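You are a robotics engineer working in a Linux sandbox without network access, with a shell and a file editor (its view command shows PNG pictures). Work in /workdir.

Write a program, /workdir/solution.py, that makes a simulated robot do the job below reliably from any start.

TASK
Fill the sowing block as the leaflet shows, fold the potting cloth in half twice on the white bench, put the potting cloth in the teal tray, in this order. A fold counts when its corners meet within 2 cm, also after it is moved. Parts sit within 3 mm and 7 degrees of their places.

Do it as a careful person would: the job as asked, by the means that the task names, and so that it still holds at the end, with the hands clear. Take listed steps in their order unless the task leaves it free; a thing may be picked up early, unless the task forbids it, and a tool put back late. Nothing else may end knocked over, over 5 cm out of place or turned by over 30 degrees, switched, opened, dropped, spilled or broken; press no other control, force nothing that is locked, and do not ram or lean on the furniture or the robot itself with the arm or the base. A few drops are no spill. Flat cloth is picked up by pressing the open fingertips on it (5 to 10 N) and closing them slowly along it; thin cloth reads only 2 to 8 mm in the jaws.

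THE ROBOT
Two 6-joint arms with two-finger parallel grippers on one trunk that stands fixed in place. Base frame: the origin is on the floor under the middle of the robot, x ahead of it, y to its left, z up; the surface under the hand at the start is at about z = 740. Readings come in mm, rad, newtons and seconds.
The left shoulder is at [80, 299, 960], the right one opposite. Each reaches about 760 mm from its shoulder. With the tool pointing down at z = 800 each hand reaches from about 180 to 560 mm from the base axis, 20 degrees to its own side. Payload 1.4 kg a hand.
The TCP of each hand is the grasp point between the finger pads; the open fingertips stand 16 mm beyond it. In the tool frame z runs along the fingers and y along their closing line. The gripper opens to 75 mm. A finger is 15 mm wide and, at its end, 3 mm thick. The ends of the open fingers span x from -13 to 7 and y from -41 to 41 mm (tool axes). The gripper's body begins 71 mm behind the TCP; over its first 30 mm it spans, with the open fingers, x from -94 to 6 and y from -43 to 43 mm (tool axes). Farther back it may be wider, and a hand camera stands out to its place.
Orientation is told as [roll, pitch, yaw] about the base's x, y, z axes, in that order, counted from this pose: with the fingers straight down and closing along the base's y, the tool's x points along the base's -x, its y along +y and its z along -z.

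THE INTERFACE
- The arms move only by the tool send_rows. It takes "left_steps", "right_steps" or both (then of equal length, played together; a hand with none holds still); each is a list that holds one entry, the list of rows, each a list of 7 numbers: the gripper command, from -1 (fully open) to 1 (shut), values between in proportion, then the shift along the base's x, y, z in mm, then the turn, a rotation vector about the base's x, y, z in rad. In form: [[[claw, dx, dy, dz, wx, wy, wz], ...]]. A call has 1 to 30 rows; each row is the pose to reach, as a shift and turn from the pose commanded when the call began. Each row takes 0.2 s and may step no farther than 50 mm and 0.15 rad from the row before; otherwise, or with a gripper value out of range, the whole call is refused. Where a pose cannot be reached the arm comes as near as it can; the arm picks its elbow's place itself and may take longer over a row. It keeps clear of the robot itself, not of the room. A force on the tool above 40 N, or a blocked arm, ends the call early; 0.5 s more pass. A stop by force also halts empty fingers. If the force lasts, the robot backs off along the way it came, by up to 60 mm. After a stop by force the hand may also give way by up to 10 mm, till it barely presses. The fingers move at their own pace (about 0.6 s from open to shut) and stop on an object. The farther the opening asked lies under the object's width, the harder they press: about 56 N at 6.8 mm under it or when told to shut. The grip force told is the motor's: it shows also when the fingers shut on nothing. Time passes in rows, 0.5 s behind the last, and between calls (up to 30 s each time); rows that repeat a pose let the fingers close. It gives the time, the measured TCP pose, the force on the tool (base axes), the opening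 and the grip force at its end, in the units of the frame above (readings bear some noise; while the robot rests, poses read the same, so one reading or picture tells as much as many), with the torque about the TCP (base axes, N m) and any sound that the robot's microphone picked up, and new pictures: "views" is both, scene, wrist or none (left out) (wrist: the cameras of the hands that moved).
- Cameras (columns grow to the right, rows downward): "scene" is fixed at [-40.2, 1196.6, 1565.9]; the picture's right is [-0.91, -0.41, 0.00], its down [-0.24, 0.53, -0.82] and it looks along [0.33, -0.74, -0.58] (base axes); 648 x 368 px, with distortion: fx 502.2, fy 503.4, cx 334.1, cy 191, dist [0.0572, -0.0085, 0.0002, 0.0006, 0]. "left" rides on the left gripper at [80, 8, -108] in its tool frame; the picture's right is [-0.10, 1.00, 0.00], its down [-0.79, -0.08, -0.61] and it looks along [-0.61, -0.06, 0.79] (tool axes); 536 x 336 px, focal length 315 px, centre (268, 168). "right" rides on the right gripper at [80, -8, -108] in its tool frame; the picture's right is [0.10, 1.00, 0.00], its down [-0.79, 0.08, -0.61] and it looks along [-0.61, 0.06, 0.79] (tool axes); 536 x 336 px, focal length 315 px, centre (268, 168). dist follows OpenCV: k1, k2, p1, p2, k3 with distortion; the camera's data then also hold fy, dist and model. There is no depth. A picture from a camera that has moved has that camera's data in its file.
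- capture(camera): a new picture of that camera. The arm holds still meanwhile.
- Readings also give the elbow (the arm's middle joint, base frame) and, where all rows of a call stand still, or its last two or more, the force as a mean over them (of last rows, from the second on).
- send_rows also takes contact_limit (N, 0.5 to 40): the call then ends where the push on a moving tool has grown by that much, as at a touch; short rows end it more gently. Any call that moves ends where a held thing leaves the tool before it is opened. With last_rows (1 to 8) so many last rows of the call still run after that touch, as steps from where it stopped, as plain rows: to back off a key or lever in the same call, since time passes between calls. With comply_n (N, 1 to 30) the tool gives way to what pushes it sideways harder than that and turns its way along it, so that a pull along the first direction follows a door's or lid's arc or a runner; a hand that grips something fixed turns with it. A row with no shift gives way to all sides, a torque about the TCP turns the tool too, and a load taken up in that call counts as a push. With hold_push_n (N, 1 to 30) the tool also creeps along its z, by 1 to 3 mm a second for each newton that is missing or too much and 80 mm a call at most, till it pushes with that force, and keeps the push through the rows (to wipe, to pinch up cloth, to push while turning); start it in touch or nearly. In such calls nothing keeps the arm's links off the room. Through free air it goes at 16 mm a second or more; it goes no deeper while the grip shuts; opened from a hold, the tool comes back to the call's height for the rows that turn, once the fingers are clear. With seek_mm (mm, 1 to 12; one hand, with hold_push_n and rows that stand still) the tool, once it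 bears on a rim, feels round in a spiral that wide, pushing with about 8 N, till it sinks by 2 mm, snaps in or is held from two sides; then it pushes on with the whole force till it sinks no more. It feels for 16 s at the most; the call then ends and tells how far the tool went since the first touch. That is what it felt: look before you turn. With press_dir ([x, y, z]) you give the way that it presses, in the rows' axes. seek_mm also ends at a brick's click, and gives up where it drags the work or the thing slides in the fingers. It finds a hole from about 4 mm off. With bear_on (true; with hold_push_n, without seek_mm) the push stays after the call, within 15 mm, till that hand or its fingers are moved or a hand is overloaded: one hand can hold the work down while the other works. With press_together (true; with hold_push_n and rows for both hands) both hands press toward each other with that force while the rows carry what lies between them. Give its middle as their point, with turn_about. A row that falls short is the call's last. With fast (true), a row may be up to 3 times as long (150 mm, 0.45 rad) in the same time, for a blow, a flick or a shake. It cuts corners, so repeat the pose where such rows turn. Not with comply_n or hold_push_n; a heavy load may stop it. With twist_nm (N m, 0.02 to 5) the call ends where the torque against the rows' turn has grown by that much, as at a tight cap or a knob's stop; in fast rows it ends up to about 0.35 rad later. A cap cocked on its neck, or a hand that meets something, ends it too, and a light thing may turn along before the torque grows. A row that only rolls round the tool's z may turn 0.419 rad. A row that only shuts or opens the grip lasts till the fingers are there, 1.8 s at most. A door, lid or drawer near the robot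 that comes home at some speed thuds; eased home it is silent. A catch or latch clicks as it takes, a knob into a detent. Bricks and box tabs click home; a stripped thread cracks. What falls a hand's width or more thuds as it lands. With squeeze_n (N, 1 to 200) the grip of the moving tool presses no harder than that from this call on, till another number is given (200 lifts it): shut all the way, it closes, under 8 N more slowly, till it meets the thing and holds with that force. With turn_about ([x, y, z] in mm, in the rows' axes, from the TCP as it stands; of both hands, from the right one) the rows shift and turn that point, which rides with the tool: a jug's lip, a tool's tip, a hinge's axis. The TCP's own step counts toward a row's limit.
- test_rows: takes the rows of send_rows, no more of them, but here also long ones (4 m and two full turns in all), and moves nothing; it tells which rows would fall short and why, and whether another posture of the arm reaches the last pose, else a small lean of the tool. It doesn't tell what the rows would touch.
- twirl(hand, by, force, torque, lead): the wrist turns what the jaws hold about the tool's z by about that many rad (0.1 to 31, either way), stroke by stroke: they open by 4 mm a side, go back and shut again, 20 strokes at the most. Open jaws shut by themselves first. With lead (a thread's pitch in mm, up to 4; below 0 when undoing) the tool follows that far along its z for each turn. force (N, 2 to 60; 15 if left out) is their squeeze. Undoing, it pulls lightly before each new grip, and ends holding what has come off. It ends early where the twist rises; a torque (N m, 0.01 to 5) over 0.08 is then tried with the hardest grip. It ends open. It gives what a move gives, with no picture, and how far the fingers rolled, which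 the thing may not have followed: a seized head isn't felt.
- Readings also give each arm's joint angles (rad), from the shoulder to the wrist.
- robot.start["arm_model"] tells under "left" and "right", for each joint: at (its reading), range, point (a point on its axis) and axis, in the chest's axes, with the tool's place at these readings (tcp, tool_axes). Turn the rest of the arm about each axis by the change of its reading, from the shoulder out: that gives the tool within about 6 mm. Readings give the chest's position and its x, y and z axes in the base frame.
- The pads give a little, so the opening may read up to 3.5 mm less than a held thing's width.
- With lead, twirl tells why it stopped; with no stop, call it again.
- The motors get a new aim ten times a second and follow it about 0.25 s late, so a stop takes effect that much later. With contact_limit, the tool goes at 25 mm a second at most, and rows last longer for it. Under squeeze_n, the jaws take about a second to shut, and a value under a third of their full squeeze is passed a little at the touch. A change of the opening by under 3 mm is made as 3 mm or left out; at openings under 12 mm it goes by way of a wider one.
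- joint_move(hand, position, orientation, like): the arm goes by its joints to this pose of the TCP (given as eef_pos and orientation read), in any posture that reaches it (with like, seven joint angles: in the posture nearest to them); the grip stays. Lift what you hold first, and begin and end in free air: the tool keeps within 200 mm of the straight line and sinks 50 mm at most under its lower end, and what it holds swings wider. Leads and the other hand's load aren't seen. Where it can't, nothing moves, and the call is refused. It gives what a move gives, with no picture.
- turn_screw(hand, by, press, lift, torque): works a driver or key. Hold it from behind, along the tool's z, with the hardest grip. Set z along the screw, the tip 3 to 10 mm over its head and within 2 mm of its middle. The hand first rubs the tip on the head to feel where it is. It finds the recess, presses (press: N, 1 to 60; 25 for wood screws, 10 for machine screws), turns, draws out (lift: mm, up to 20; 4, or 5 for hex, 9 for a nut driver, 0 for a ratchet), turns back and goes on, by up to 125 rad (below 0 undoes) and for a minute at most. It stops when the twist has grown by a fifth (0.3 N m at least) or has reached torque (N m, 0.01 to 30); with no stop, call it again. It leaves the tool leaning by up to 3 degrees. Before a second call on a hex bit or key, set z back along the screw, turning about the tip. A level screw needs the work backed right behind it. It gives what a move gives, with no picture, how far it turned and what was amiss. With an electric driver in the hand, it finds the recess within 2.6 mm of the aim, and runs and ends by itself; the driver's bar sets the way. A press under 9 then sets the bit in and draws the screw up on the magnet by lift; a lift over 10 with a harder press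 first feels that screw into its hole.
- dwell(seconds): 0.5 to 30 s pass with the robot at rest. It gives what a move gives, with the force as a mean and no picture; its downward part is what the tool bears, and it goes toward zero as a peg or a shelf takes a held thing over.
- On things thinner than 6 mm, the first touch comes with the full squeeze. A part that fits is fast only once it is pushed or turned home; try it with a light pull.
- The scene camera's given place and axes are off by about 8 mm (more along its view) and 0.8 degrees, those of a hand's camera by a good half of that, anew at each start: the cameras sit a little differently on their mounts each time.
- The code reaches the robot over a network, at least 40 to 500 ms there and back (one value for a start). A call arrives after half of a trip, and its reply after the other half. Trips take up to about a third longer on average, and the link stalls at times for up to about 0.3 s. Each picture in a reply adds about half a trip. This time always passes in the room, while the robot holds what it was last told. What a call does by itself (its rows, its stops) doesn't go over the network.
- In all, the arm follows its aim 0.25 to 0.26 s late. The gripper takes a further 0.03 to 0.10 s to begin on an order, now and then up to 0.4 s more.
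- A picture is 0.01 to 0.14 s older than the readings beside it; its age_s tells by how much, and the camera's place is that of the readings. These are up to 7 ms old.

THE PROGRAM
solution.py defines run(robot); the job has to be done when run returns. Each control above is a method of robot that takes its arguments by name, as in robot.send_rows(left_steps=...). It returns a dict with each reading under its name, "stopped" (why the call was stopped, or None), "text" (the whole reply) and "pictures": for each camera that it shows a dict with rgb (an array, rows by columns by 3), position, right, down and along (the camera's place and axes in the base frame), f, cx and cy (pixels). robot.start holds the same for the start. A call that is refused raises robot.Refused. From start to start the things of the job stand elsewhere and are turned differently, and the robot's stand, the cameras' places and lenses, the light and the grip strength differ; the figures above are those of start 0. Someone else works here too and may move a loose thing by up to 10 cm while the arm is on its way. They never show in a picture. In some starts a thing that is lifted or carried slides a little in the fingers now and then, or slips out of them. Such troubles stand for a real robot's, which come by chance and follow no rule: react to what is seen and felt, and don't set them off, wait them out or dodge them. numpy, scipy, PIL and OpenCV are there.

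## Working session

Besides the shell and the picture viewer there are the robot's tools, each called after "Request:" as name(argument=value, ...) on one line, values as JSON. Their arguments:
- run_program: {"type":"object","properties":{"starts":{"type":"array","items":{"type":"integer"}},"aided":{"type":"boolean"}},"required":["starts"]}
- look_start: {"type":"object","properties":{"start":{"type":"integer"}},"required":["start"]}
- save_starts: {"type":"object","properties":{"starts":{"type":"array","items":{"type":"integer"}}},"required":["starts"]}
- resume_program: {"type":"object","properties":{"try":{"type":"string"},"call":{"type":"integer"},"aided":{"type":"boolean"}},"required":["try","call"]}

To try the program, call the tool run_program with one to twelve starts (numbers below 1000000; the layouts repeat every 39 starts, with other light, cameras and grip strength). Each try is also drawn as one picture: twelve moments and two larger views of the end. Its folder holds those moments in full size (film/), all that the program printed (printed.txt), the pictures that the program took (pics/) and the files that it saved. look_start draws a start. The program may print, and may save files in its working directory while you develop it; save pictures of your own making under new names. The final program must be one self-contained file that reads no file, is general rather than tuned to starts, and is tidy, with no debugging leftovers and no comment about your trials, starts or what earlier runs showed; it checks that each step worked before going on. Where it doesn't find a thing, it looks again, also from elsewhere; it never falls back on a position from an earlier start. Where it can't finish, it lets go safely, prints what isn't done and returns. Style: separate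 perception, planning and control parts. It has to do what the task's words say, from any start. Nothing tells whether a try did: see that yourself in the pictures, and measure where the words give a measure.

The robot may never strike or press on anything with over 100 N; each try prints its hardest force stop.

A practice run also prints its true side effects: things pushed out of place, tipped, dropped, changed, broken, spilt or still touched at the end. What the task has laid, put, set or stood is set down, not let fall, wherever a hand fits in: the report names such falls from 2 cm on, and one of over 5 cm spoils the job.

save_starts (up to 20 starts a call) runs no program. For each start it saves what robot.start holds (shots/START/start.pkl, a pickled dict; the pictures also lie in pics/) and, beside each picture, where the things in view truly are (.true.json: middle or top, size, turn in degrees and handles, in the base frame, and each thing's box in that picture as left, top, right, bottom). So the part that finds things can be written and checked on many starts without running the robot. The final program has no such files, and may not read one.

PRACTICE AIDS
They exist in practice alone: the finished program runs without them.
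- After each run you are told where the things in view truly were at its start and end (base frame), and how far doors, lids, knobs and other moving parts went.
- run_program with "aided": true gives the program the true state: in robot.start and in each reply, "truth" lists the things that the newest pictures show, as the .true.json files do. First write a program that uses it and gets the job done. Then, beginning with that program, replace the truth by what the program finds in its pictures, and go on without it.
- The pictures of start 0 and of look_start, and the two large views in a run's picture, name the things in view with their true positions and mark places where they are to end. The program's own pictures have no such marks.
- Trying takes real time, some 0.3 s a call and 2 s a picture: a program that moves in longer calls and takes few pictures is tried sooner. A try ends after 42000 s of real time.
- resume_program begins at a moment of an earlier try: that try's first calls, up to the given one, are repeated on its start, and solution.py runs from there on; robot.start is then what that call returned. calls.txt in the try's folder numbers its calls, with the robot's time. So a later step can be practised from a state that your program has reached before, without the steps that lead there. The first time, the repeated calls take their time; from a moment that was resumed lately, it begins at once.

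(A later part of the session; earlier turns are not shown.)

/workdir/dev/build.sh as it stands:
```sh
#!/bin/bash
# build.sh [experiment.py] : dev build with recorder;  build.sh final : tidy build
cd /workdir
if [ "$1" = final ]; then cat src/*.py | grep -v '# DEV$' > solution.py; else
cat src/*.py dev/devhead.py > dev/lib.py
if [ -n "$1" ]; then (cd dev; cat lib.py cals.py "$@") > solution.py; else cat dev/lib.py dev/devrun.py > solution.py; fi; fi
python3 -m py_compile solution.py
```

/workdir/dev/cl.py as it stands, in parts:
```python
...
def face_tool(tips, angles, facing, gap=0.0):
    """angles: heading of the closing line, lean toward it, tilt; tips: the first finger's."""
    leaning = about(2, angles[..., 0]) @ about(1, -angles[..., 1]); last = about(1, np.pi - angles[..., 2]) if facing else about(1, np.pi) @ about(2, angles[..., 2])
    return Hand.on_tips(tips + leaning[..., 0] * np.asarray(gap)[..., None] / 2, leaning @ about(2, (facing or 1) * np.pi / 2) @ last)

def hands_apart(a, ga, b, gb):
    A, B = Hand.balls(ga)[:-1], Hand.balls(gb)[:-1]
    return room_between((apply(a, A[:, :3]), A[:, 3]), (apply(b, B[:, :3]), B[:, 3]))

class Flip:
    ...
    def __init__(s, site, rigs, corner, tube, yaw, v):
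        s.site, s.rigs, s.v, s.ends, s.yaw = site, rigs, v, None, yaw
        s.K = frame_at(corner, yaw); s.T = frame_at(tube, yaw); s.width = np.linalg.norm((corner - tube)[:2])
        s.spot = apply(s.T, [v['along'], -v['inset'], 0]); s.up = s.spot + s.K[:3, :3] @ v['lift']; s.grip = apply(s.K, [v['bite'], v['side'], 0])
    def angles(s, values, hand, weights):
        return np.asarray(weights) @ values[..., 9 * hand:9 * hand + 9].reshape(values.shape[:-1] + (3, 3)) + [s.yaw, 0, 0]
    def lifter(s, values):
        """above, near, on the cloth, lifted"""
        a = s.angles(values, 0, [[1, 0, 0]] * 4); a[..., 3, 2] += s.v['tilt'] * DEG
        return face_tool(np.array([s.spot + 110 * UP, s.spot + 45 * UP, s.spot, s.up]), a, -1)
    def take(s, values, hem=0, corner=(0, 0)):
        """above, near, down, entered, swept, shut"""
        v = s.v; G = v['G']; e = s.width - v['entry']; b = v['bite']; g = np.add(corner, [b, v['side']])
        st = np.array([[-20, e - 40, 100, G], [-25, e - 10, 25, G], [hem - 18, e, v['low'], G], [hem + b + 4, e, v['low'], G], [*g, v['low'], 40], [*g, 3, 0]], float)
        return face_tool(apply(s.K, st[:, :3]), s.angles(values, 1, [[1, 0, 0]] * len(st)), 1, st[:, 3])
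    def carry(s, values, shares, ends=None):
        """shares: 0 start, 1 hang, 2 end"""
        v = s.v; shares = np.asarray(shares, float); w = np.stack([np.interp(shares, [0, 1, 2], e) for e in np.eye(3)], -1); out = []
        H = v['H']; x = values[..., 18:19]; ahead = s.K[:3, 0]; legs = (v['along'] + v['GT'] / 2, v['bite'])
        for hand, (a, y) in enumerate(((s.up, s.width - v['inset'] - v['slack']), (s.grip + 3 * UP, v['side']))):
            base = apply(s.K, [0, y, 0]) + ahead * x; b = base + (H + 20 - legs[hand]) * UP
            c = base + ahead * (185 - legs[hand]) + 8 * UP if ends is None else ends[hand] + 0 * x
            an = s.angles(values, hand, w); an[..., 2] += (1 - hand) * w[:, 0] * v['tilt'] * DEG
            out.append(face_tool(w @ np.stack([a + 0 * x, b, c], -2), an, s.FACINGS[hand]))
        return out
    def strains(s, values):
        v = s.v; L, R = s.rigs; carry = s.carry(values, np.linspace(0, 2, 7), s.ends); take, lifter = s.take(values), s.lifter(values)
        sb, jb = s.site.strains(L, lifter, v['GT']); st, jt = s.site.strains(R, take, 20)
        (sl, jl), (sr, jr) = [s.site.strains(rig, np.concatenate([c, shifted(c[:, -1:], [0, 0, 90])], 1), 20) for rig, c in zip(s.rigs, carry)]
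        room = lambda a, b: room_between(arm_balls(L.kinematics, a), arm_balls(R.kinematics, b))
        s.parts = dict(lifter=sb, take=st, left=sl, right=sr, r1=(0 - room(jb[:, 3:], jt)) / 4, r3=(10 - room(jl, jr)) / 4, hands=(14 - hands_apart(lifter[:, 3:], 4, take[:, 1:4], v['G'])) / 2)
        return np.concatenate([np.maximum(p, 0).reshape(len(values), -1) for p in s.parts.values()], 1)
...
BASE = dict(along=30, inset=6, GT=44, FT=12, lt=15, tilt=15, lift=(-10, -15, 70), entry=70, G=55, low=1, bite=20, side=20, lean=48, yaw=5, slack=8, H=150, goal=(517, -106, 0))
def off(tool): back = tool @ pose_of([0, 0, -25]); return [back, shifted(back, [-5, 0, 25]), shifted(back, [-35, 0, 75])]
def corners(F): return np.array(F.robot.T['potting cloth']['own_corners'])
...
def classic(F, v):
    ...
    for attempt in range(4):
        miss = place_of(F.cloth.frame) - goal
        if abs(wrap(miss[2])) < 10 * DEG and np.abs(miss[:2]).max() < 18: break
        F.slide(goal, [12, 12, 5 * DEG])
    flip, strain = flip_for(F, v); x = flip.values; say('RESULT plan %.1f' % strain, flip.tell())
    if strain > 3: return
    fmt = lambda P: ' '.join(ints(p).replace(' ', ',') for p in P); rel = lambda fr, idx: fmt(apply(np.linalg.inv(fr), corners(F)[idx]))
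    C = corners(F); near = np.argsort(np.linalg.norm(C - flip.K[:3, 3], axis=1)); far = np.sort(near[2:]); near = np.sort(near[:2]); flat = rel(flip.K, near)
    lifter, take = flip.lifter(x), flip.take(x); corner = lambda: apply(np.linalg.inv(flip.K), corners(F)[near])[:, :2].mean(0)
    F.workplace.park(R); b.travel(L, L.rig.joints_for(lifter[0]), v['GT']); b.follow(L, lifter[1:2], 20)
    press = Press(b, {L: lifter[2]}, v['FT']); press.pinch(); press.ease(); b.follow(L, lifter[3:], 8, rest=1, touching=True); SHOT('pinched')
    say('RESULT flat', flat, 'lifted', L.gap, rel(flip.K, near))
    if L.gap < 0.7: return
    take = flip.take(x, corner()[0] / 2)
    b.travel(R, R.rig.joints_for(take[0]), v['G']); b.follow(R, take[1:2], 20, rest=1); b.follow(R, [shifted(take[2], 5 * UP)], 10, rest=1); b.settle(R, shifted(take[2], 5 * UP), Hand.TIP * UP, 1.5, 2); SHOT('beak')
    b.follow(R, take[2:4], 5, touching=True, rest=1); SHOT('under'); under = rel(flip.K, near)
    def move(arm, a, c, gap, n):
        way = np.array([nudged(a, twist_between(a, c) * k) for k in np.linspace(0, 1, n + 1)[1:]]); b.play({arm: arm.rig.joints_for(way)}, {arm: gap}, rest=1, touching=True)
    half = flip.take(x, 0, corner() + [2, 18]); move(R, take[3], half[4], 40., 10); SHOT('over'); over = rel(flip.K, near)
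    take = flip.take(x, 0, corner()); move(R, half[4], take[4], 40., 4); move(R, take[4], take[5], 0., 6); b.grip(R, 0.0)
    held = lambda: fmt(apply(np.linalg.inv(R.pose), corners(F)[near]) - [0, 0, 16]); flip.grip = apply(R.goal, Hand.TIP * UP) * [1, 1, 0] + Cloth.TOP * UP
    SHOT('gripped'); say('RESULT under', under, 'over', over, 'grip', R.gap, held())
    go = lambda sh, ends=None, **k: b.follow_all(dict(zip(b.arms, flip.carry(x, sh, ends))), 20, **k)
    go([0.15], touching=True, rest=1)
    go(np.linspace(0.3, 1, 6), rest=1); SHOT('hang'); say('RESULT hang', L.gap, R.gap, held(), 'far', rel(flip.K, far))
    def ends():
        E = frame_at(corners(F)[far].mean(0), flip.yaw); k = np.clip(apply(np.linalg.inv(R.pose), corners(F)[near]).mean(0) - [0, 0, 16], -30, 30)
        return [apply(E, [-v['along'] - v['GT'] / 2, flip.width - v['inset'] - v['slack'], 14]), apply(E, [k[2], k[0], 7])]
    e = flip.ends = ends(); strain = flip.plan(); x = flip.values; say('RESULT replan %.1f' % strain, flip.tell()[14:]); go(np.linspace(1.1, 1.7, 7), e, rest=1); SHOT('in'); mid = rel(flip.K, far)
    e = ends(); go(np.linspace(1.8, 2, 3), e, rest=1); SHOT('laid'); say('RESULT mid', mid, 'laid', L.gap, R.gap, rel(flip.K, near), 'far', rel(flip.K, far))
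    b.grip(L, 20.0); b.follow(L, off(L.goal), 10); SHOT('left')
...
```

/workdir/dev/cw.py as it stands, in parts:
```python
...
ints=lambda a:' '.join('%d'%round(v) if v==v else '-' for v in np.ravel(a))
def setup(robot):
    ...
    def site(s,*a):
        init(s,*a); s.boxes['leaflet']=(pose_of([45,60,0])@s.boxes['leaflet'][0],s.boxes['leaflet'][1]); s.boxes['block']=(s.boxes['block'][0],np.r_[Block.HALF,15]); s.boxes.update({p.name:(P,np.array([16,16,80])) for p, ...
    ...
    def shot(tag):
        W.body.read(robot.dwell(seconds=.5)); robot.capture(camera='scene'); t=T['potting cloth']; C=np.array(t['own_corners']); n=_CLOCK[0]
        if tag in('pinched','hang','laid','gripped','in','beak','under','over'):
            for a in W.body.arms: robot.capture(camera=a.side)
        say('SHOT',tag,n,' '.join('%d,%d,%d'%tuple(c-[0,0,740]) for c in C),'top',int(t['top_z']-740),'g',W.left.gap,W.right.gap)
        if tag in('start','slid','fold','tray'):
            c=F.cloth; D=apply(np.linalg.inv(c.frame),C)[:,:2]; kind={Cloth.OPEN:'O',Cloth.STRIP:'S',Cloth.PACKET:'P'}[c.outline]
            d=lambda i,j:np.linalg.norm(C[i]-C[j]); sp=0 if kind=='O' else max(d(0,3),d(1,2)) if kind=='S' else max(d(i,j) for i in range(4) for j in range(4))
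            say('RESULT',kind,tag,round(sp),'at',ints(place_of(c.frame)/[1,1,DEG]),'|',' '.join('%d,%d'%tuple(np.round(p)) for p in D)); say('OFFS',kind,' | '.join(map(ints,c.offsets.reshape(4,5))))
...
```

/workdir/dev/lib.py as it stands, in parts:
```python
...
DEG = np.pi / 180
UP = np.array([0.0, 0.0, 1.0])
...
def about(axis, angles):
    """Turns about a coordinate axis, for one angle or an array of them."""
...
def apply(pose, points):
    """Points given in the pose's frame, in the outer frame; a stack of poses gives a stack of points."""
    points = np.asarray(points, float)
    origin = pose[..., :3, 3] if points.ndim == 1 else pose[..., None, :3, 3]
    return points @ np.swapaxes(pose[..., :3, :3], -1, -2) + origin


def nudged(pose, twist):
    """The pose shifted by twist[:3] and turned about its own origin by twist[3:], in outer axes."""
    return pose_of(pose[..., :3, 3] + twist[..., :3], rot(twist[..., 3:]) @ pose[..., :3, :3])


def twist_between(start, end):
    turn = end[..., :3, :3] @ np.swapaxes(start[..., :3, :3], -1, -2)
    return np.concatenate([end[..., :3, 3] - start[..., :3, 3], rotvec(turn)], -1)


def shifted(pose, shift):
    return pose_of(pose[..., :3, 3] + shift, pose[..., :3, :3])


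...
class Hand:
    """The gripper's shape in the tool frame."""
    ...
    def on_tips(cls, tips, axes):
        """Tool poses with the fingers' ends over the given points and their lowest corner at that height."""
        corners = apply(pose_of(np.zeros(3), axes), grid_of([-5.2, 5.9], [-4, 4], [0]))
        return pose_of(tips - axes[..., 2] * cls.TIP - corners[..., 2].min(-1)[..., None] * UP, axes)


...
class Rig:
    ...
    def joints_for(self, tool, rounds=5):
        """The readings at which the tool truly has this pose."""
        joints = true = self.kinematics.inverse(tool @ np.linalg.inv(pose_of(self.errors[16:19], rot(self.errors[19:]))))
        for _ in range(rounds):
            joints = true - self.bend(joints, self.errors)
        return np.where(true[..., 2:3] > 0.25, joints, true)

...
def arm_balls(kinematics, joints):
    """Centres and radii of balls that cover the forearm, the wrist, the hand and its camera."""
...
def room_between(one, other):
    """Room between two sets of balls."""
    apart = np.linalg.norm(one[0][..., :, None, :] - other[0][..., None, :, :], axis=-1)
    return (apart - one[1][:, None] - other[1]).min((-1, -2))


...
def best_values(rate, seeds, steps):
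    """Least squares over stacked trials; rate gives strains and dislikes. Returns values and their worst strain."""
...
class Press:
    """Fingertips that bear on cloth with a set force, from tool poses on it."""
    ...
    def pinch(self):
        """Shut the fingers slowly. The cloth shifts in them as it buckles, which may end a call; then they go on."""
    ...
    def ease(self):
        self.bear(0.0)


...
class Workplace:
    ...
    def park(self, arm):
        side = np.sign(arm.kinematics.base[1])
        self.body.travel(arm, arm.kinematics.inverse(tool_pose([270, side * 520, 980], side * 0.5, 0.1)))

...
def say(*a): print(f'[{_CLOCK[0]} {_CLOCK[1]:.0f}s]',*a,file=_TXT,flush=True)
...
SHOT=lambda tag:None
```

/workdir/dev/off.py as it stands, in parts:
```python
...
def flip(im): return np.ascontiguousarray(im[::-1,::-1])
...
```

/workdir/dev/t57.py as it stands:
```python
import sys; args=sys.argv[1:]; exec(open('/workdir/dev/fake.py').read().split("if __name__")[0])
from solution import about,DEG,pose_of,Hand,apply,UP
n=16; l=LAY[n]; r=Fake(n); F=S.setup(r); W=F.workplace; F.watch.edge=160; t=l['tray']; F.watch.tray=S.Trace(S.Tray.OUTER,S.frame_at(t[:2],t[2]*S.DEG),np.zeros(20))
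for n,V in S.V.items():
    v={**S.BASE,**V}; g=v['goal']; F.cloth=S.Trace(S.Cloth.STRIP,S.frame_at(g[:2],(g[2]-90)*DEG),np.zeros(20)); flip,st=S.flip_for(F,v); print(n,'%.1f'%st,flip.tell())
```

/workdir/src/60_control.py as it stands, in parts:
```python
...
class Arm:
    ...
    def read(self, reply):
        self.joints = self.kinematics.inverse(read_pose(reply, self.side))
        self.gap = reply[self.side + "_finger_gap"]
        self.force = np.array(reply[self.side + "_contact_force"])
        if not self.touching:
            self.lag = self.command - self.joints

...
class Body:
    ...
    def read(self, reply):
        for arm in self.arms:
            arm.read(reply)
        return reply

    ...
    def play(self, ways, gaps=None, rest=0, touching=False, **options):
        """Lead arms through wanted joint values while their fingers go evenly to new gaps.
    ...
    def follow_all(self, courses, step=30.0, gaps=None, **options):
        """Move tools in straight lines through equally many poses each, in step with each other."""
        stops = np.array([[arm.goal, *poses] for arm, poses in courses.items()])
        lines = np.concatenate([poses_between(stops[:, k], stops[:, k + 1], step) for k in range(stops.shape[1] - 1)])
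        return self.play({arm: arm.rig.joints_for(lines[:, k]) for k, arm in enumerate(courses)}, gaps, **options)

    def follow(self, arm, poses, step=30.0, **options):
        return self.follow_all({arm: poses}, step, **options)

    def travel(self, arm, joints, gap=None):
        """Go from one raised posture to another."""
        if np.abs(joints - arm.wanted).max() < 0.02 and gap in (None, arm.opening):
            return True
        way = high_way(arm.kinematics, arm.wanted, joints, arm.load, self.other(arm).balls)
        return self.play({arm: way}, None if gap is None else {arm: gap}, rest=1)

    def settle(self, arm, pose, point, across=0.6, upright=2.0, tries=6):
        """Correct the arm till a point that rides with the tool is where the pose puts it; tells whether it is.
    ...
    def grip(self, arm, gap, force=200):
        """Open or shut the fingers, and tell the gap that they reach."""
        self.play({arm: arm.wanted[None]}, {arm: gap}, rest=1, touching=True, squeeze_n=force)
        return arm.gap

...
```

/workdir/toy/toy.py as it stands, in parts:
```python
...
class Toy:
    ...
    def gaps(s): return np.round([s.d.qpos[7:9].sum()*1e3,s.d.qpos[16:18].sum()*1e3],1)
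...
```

View /workdir/view/b.png

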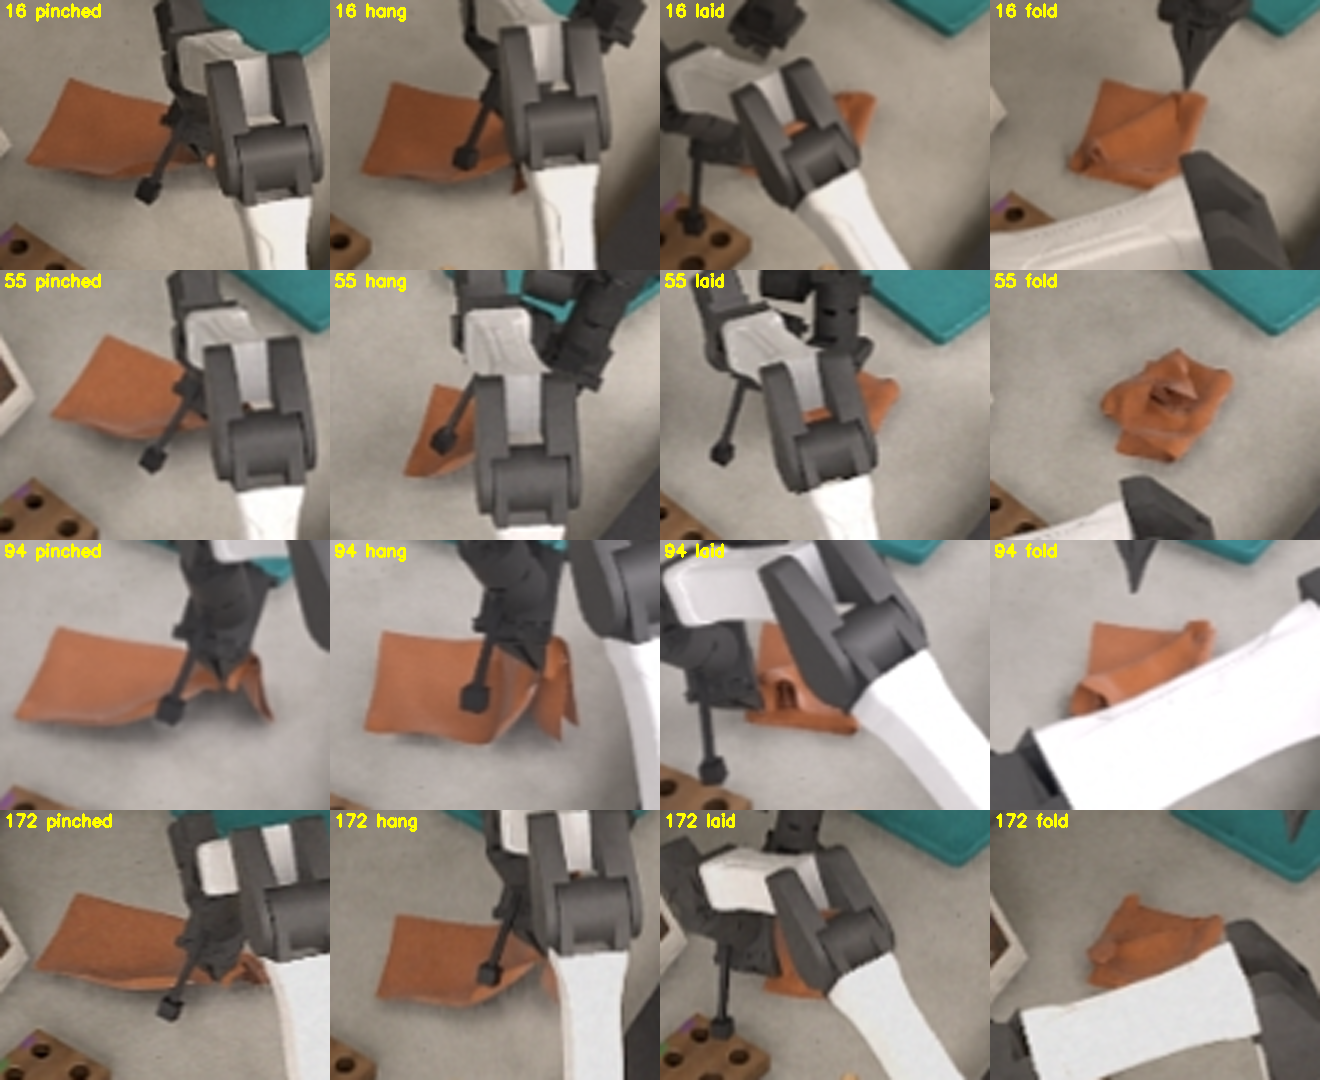

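View /workdir/view/a.png

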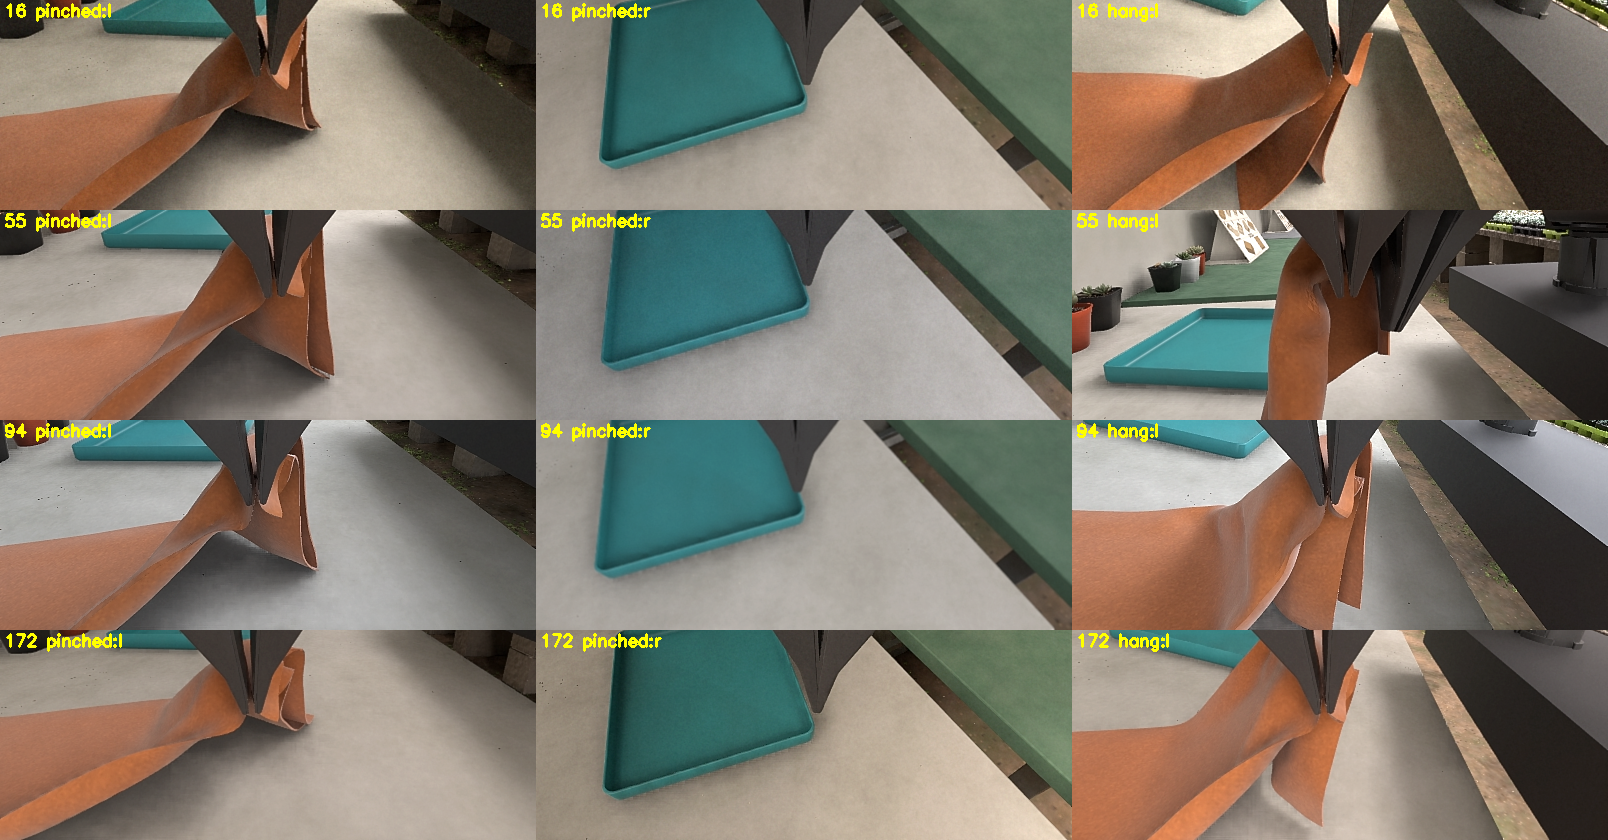

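```bash
cd /workdir
python3 - <<'E'
p='dev/cl.py'; s=open(p).read()
a=s.index('    def lifter(s'); b=s.index('    def carry(s')
s=s[:a]+'''    def lifter(s, values):
        """above, near, on the cloth, lifted, lifted, lower, low"""
        v = s.v; a = s.angles(values, 0, [[1, 0, 0]] * 7); k = np.array([0, 0, 0, 1, 1, 1, 1]); a[..., 2] += k * values[..., 19:20]; a[..., 1] += k * values[..., 20:21] * [0, 0, 0, 1, 1, .7, .4]
        return face_tool(np.array([s.spot + 110 * UP, s.spot + 45 * UP, s.spot, s.up, s.up, (s.up + s.low) / 2 + 3 * UP, s.low]), a, -1)
    def take(s, values, corner=(0, 5)):
        """above, near, down, entered, pushing, half way, swept, shut"""
        v = s.v; xl, yl, _ = apply(np.linalg.inv(s.K), s.up); xh = xl - v['hem']; b = v['bite']; g = np.add(corner, [b, v['side']]); r = v['roll']; y = yl + v['left']; z = v['low']; e = v['deep']
        st = np.array([[xh - 15, y - 130, 100, 75, r], [xh - 17, y - 60, 35, 75, r], [xh - 15, y, z + 4, 75, r], [xh + e, y, z + 2, 75, r], [xh + e + 4, yl - 25, z, 60, 50], [(xh + e + 4 + g[0]) / 2 + 3, (yl - 25 + g[1]) / 2, z, 40, 80], [*g, z, 25, 90], [*g, 3, 0, 90]], float)
        k = np.array([1, 1, 1, 1, .7, .3, 0, 0]); yaw, pitch = [values[..., i:i + 1] * (1 - k) + values[..., j:j + 1] * k for i, j in ((9, 21), (10, 22))]
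        axes = about(2, s.yaw + yaw) @ about(1, np.pi - pitch) @ about(2, -st[:, 4] * DEG)
        return Hand.on_tips(apply(s.K, st[:, :3]) - axes[..., 1] * st[:, 3:4] / 2, axes), st[:, 3]
'''+s[b:]
s=s.replace("s.grip = apply(s.K","s.low = s.spot + s.K[:3, :3] @ v['down']; s.grip = apply(s.K")
s=s.replace("enumerate(((s.up, s.width","enumerate(((s.low, s.width").replace("an[..., 2] += (1 - hand) * w[:, 0] * v['tilt'] * DEG","an[..., 2] += (1 - hand) * w[:, 0] * values[..., 19:20]; an[..., 1] += (1 - hand) * w[:, 0] * values[..., 20:21] * .4")
a=s.index("        v = s.v; L, R = s.rigs; carry"); b=s.index("BASE = ")
s=s[:a]+'''        v = s.v; L, R = s.rigs; carry = s.carry(values, np.linspace(0, 2, 7), s.ends); (take, gaps), lifter = s.take(values), s.lifter(values)
        sb, jb = s.site.strains(L, lifter, v['GT']); st, jt = s.site.strains(R, take, 20); k = [3, 3, 3, 3, 4, 5, 6, 6]
        (sl, jl), (sr, jr) = [s.site.strains(rig, np.concatenate([c, shifted(c[:, -1:], [-20, 0, 90])], 1), 20) for rig, c in zip(s.rigs, carry)]
        room = lambda a, b: room_between(arm_balls(L.kinematics, a), arm_balls(R.kinematics, b))
        s.parts = dict(lifter=sb, take=st, left=sl, right=sr, r1=(-20 - room(jb[:, k], jt)) / 4, r3=(10 - room(jl, jr)) / 4, hands=np.stack([(12 - hands_apart(lifter[:, k[i]], 4, take[:, i], gaps[i])) / 2 for i in range(1, 6)], 1))
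        return np.concatenate([np.maximum(p, 0).reshape(len(values), -1) for p in s.parts.values()], 1)
    def plan(s):
        v = s.v; liked = np.r_[np.array([0, 0, v['lt'], 0, -10, 25, 0, -35, 25, v['yaw'], v['lean'], 0, 0, 10, 10, 0, -30, 10]) * DEG, -45, np.array([30, -15, 5, 45]) * DEG]
        leeway = np.r_[np.array([3, 0.2, 1.5, 15, 20, 20, 15, 15, 15, 8, 3, .1, 15, 20, 15, 10, 10, 12]) * DEG, 25, np.array([12, 12, 10, 5]) * DEG]
        if s.ends is not None:
            free = np.isin(np.arange(23), (6, 7, 8, 15, 16, 17)); liked = np.where(free, liked, s.values); leeway = np.where(free, leeway, leeway / 300)
        s.values, strain = best_values(lambda x: (s.strains(x), (x - liked) / leeway), [liked], leeway); return strain
    def tell(s):
        s.strains(s.values[None]); return ints(s.values / np.r_[[DEG] * 18, 1, [DEG] * 4]) + ' ' + ' '.join('%s%s=%.1f' % (k, [int(i) for i in np.unravel_index(p.argmax(), p.shape)[1:]], p.max()) for k, p in s.parts.items() if p.max() > .7)

BASE = dict(along=34, inset=8, GT=50, FT=12, lt=0, lift=(30, -15, 90), down=(-5, -3, 35), hem=42, left=22, deep=18, roll=25, low=1, bite=22, side=20, lean=48, yaw=5, slack=8, H=150, goal=(527, -106, 0))
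'''+s[s.index("def off(tool)"):]
a=s.index("    lifter, take = flip.lifter(x)"); b=s.index("    held = lambda")
s=s[:a]+'''    lifter, (take, gaps) = flip.lifter(x), flip.take(x); corner = lambda: apply(np.linalg.inv(flip.K), corners(F)[near])[:, :2].mean(0)
    F.workplace.park(R); b.travel(L, L.rig.joints_for(lifter[0]), v['GT']); b.follow(L, lifter[1:2], 20)
    press = Press(b, {L: lifter[2]}, v['FT']); SHOT('press'); press.pinch(); press.ease(); b.follow(L, [shifted(lifter[2], 12 * UP), lifter[3]], 8, rest=1, touching=True)
    say('RESULT flat', flat, 'lifted', L.gap, rel(flip.K, near))
    if L.gap < 2.1: SHOT('pinched'); return
    b.travel(R, R.rig.joints_for(take[0]), 75); b.follow(R, take[1:3], 15, rest=1); b.settle(R, take[2], Hand.TIP * UP, 1.5, 2); SHOT('beak')
    b.follow(R, take[3:4], 5, touching=True, rest=1); SHOT('under'); under = rel(flip.K, near)
    b.follow_all({L: lifter[4:5], R: take[4:5]}, 6, {R: gaps[4]}, touching=True); SHOT('push'); push = rel(flip.K, near)
    b.follow_all({L: lifter[5:7], R: take[5:7]}, 6, {R: gaps[6]}, touching=True, rest=1); SHOT('over'); over = rel(flip.K, near)
    def move(arm, a, c, gap, n):
        way = np.array([nudged(a, twist_between(a, c) * k) for k in np.linspace(0, 1, n + 1)[1:]]); b.play({arm: arm.rig.joints_for(way)}, {arm: gap}, rest=1, touching=True)
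    move(R, take[6], take[7], 0., 5); b.grip(R, 0.0)
'''+s[b:]
s=s.replace("say('RESULT under', under, 'over'","say('RESULT under', under, 'push', push, 'over'").replace("    go = lambda sh","    if R.gap < 0.7: return\n    go = lambda sh")
open(p,'w').write(s)
p='dev/cw.py'; s=open(p).read(); s=s.replace("'under','over')","'under','over','press','push')"); open(p,'w').write(s)
E
cat > dev/x6.py <<'E'
D=dict
V={16:D(),55:D(inset=5),94:D(inset=11),133:D(GT=62,along=40,inset=8,hem=44),172:D(lift=(25,-5,75),inset=6,GT=56,along=37),
   211:D(bite=28,deep=22,inset=9,lt=8,GT=56,along=37),250:D(inset=6,lift=(35,-25,105),GT=62,along=40),11:D(inset=7,lt=-4),12:D(inset=10,GT=62,along=40,bite=28),13:D(inset=4,GT=56,along=37,bite=28)}
E
dev/build.sh cw.py cl.py x6.py; cd dev; python3 t57.py
```

```text
16 1.0 0 0 1 0 -9 28 7 -28 32 5 50 0 -1 10 12 -4 -24 15 -67 46 -32 5 56 lifter[0, 2]=1.0 hands[3]=0.7
55 0.8 -1 0 1 -1 -12 29 7 -26 33 5 50 0 0 11 11 -5 -23 16 -57 54 -32 0 55 lifter[0, 2]=0.7 hands[3]=0.8
94 1.1 -1 0 2 -1 -9 27 8 -26 34 5 49 0 -1 11 14 -1 -20 14 -52 64 -30 -5 52 lifter[0, 2]=1.1 hands[3]=1.1
133 1.4 0 0 2 -1 -12 26 8 -26 32 6 50 0 -1 8 11 -1 -19 13 -47 40 -25 10 56 lifter[0, 2]=1.4
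172 1.0 0 0 2 -4 -16 20 3 -20 32 5 49 0 -1 8 14 -3 -20 17 -43 44 -32 6 52 lifter[0, 2]=1.0
211 0.7 0 0 8 -5 -12 22 4 -21 32 6 50 0 0 10 15 -4 -21 16 -44 40 -33 9 57 hands[3]=0.7
250 1.3 0 0 2 -1 -11 25 4 -26 34 5 50 0 0 10 11 -5 -20 12 -50 40 -21 12 61 lifter[0, 2]=1.3 hands[3]=0.8
11 1.8 -2 0 0 0 -8 27 8 -27 33 5 50 0 -1 9 12 -2 -21 12 -57 54 -33 1 55 lifter[0, 2]=1.8 hands[3]=0.8
12 1.5 -1 0 2 0 -8 27 6 -28 32 5 50 0 -1 10 12 -3 -24 14 -63 48 -32 3 55 lifter[0, 2]=1.5 hands[3]=0.7
13 0.8 0 0 1 0 -10 27 9 -25 34 4 50 0 0 11 12 0 -18 12 -38 53 -33 1 55 lifter[0, 2]=0.8 hands[3]=0.7
```

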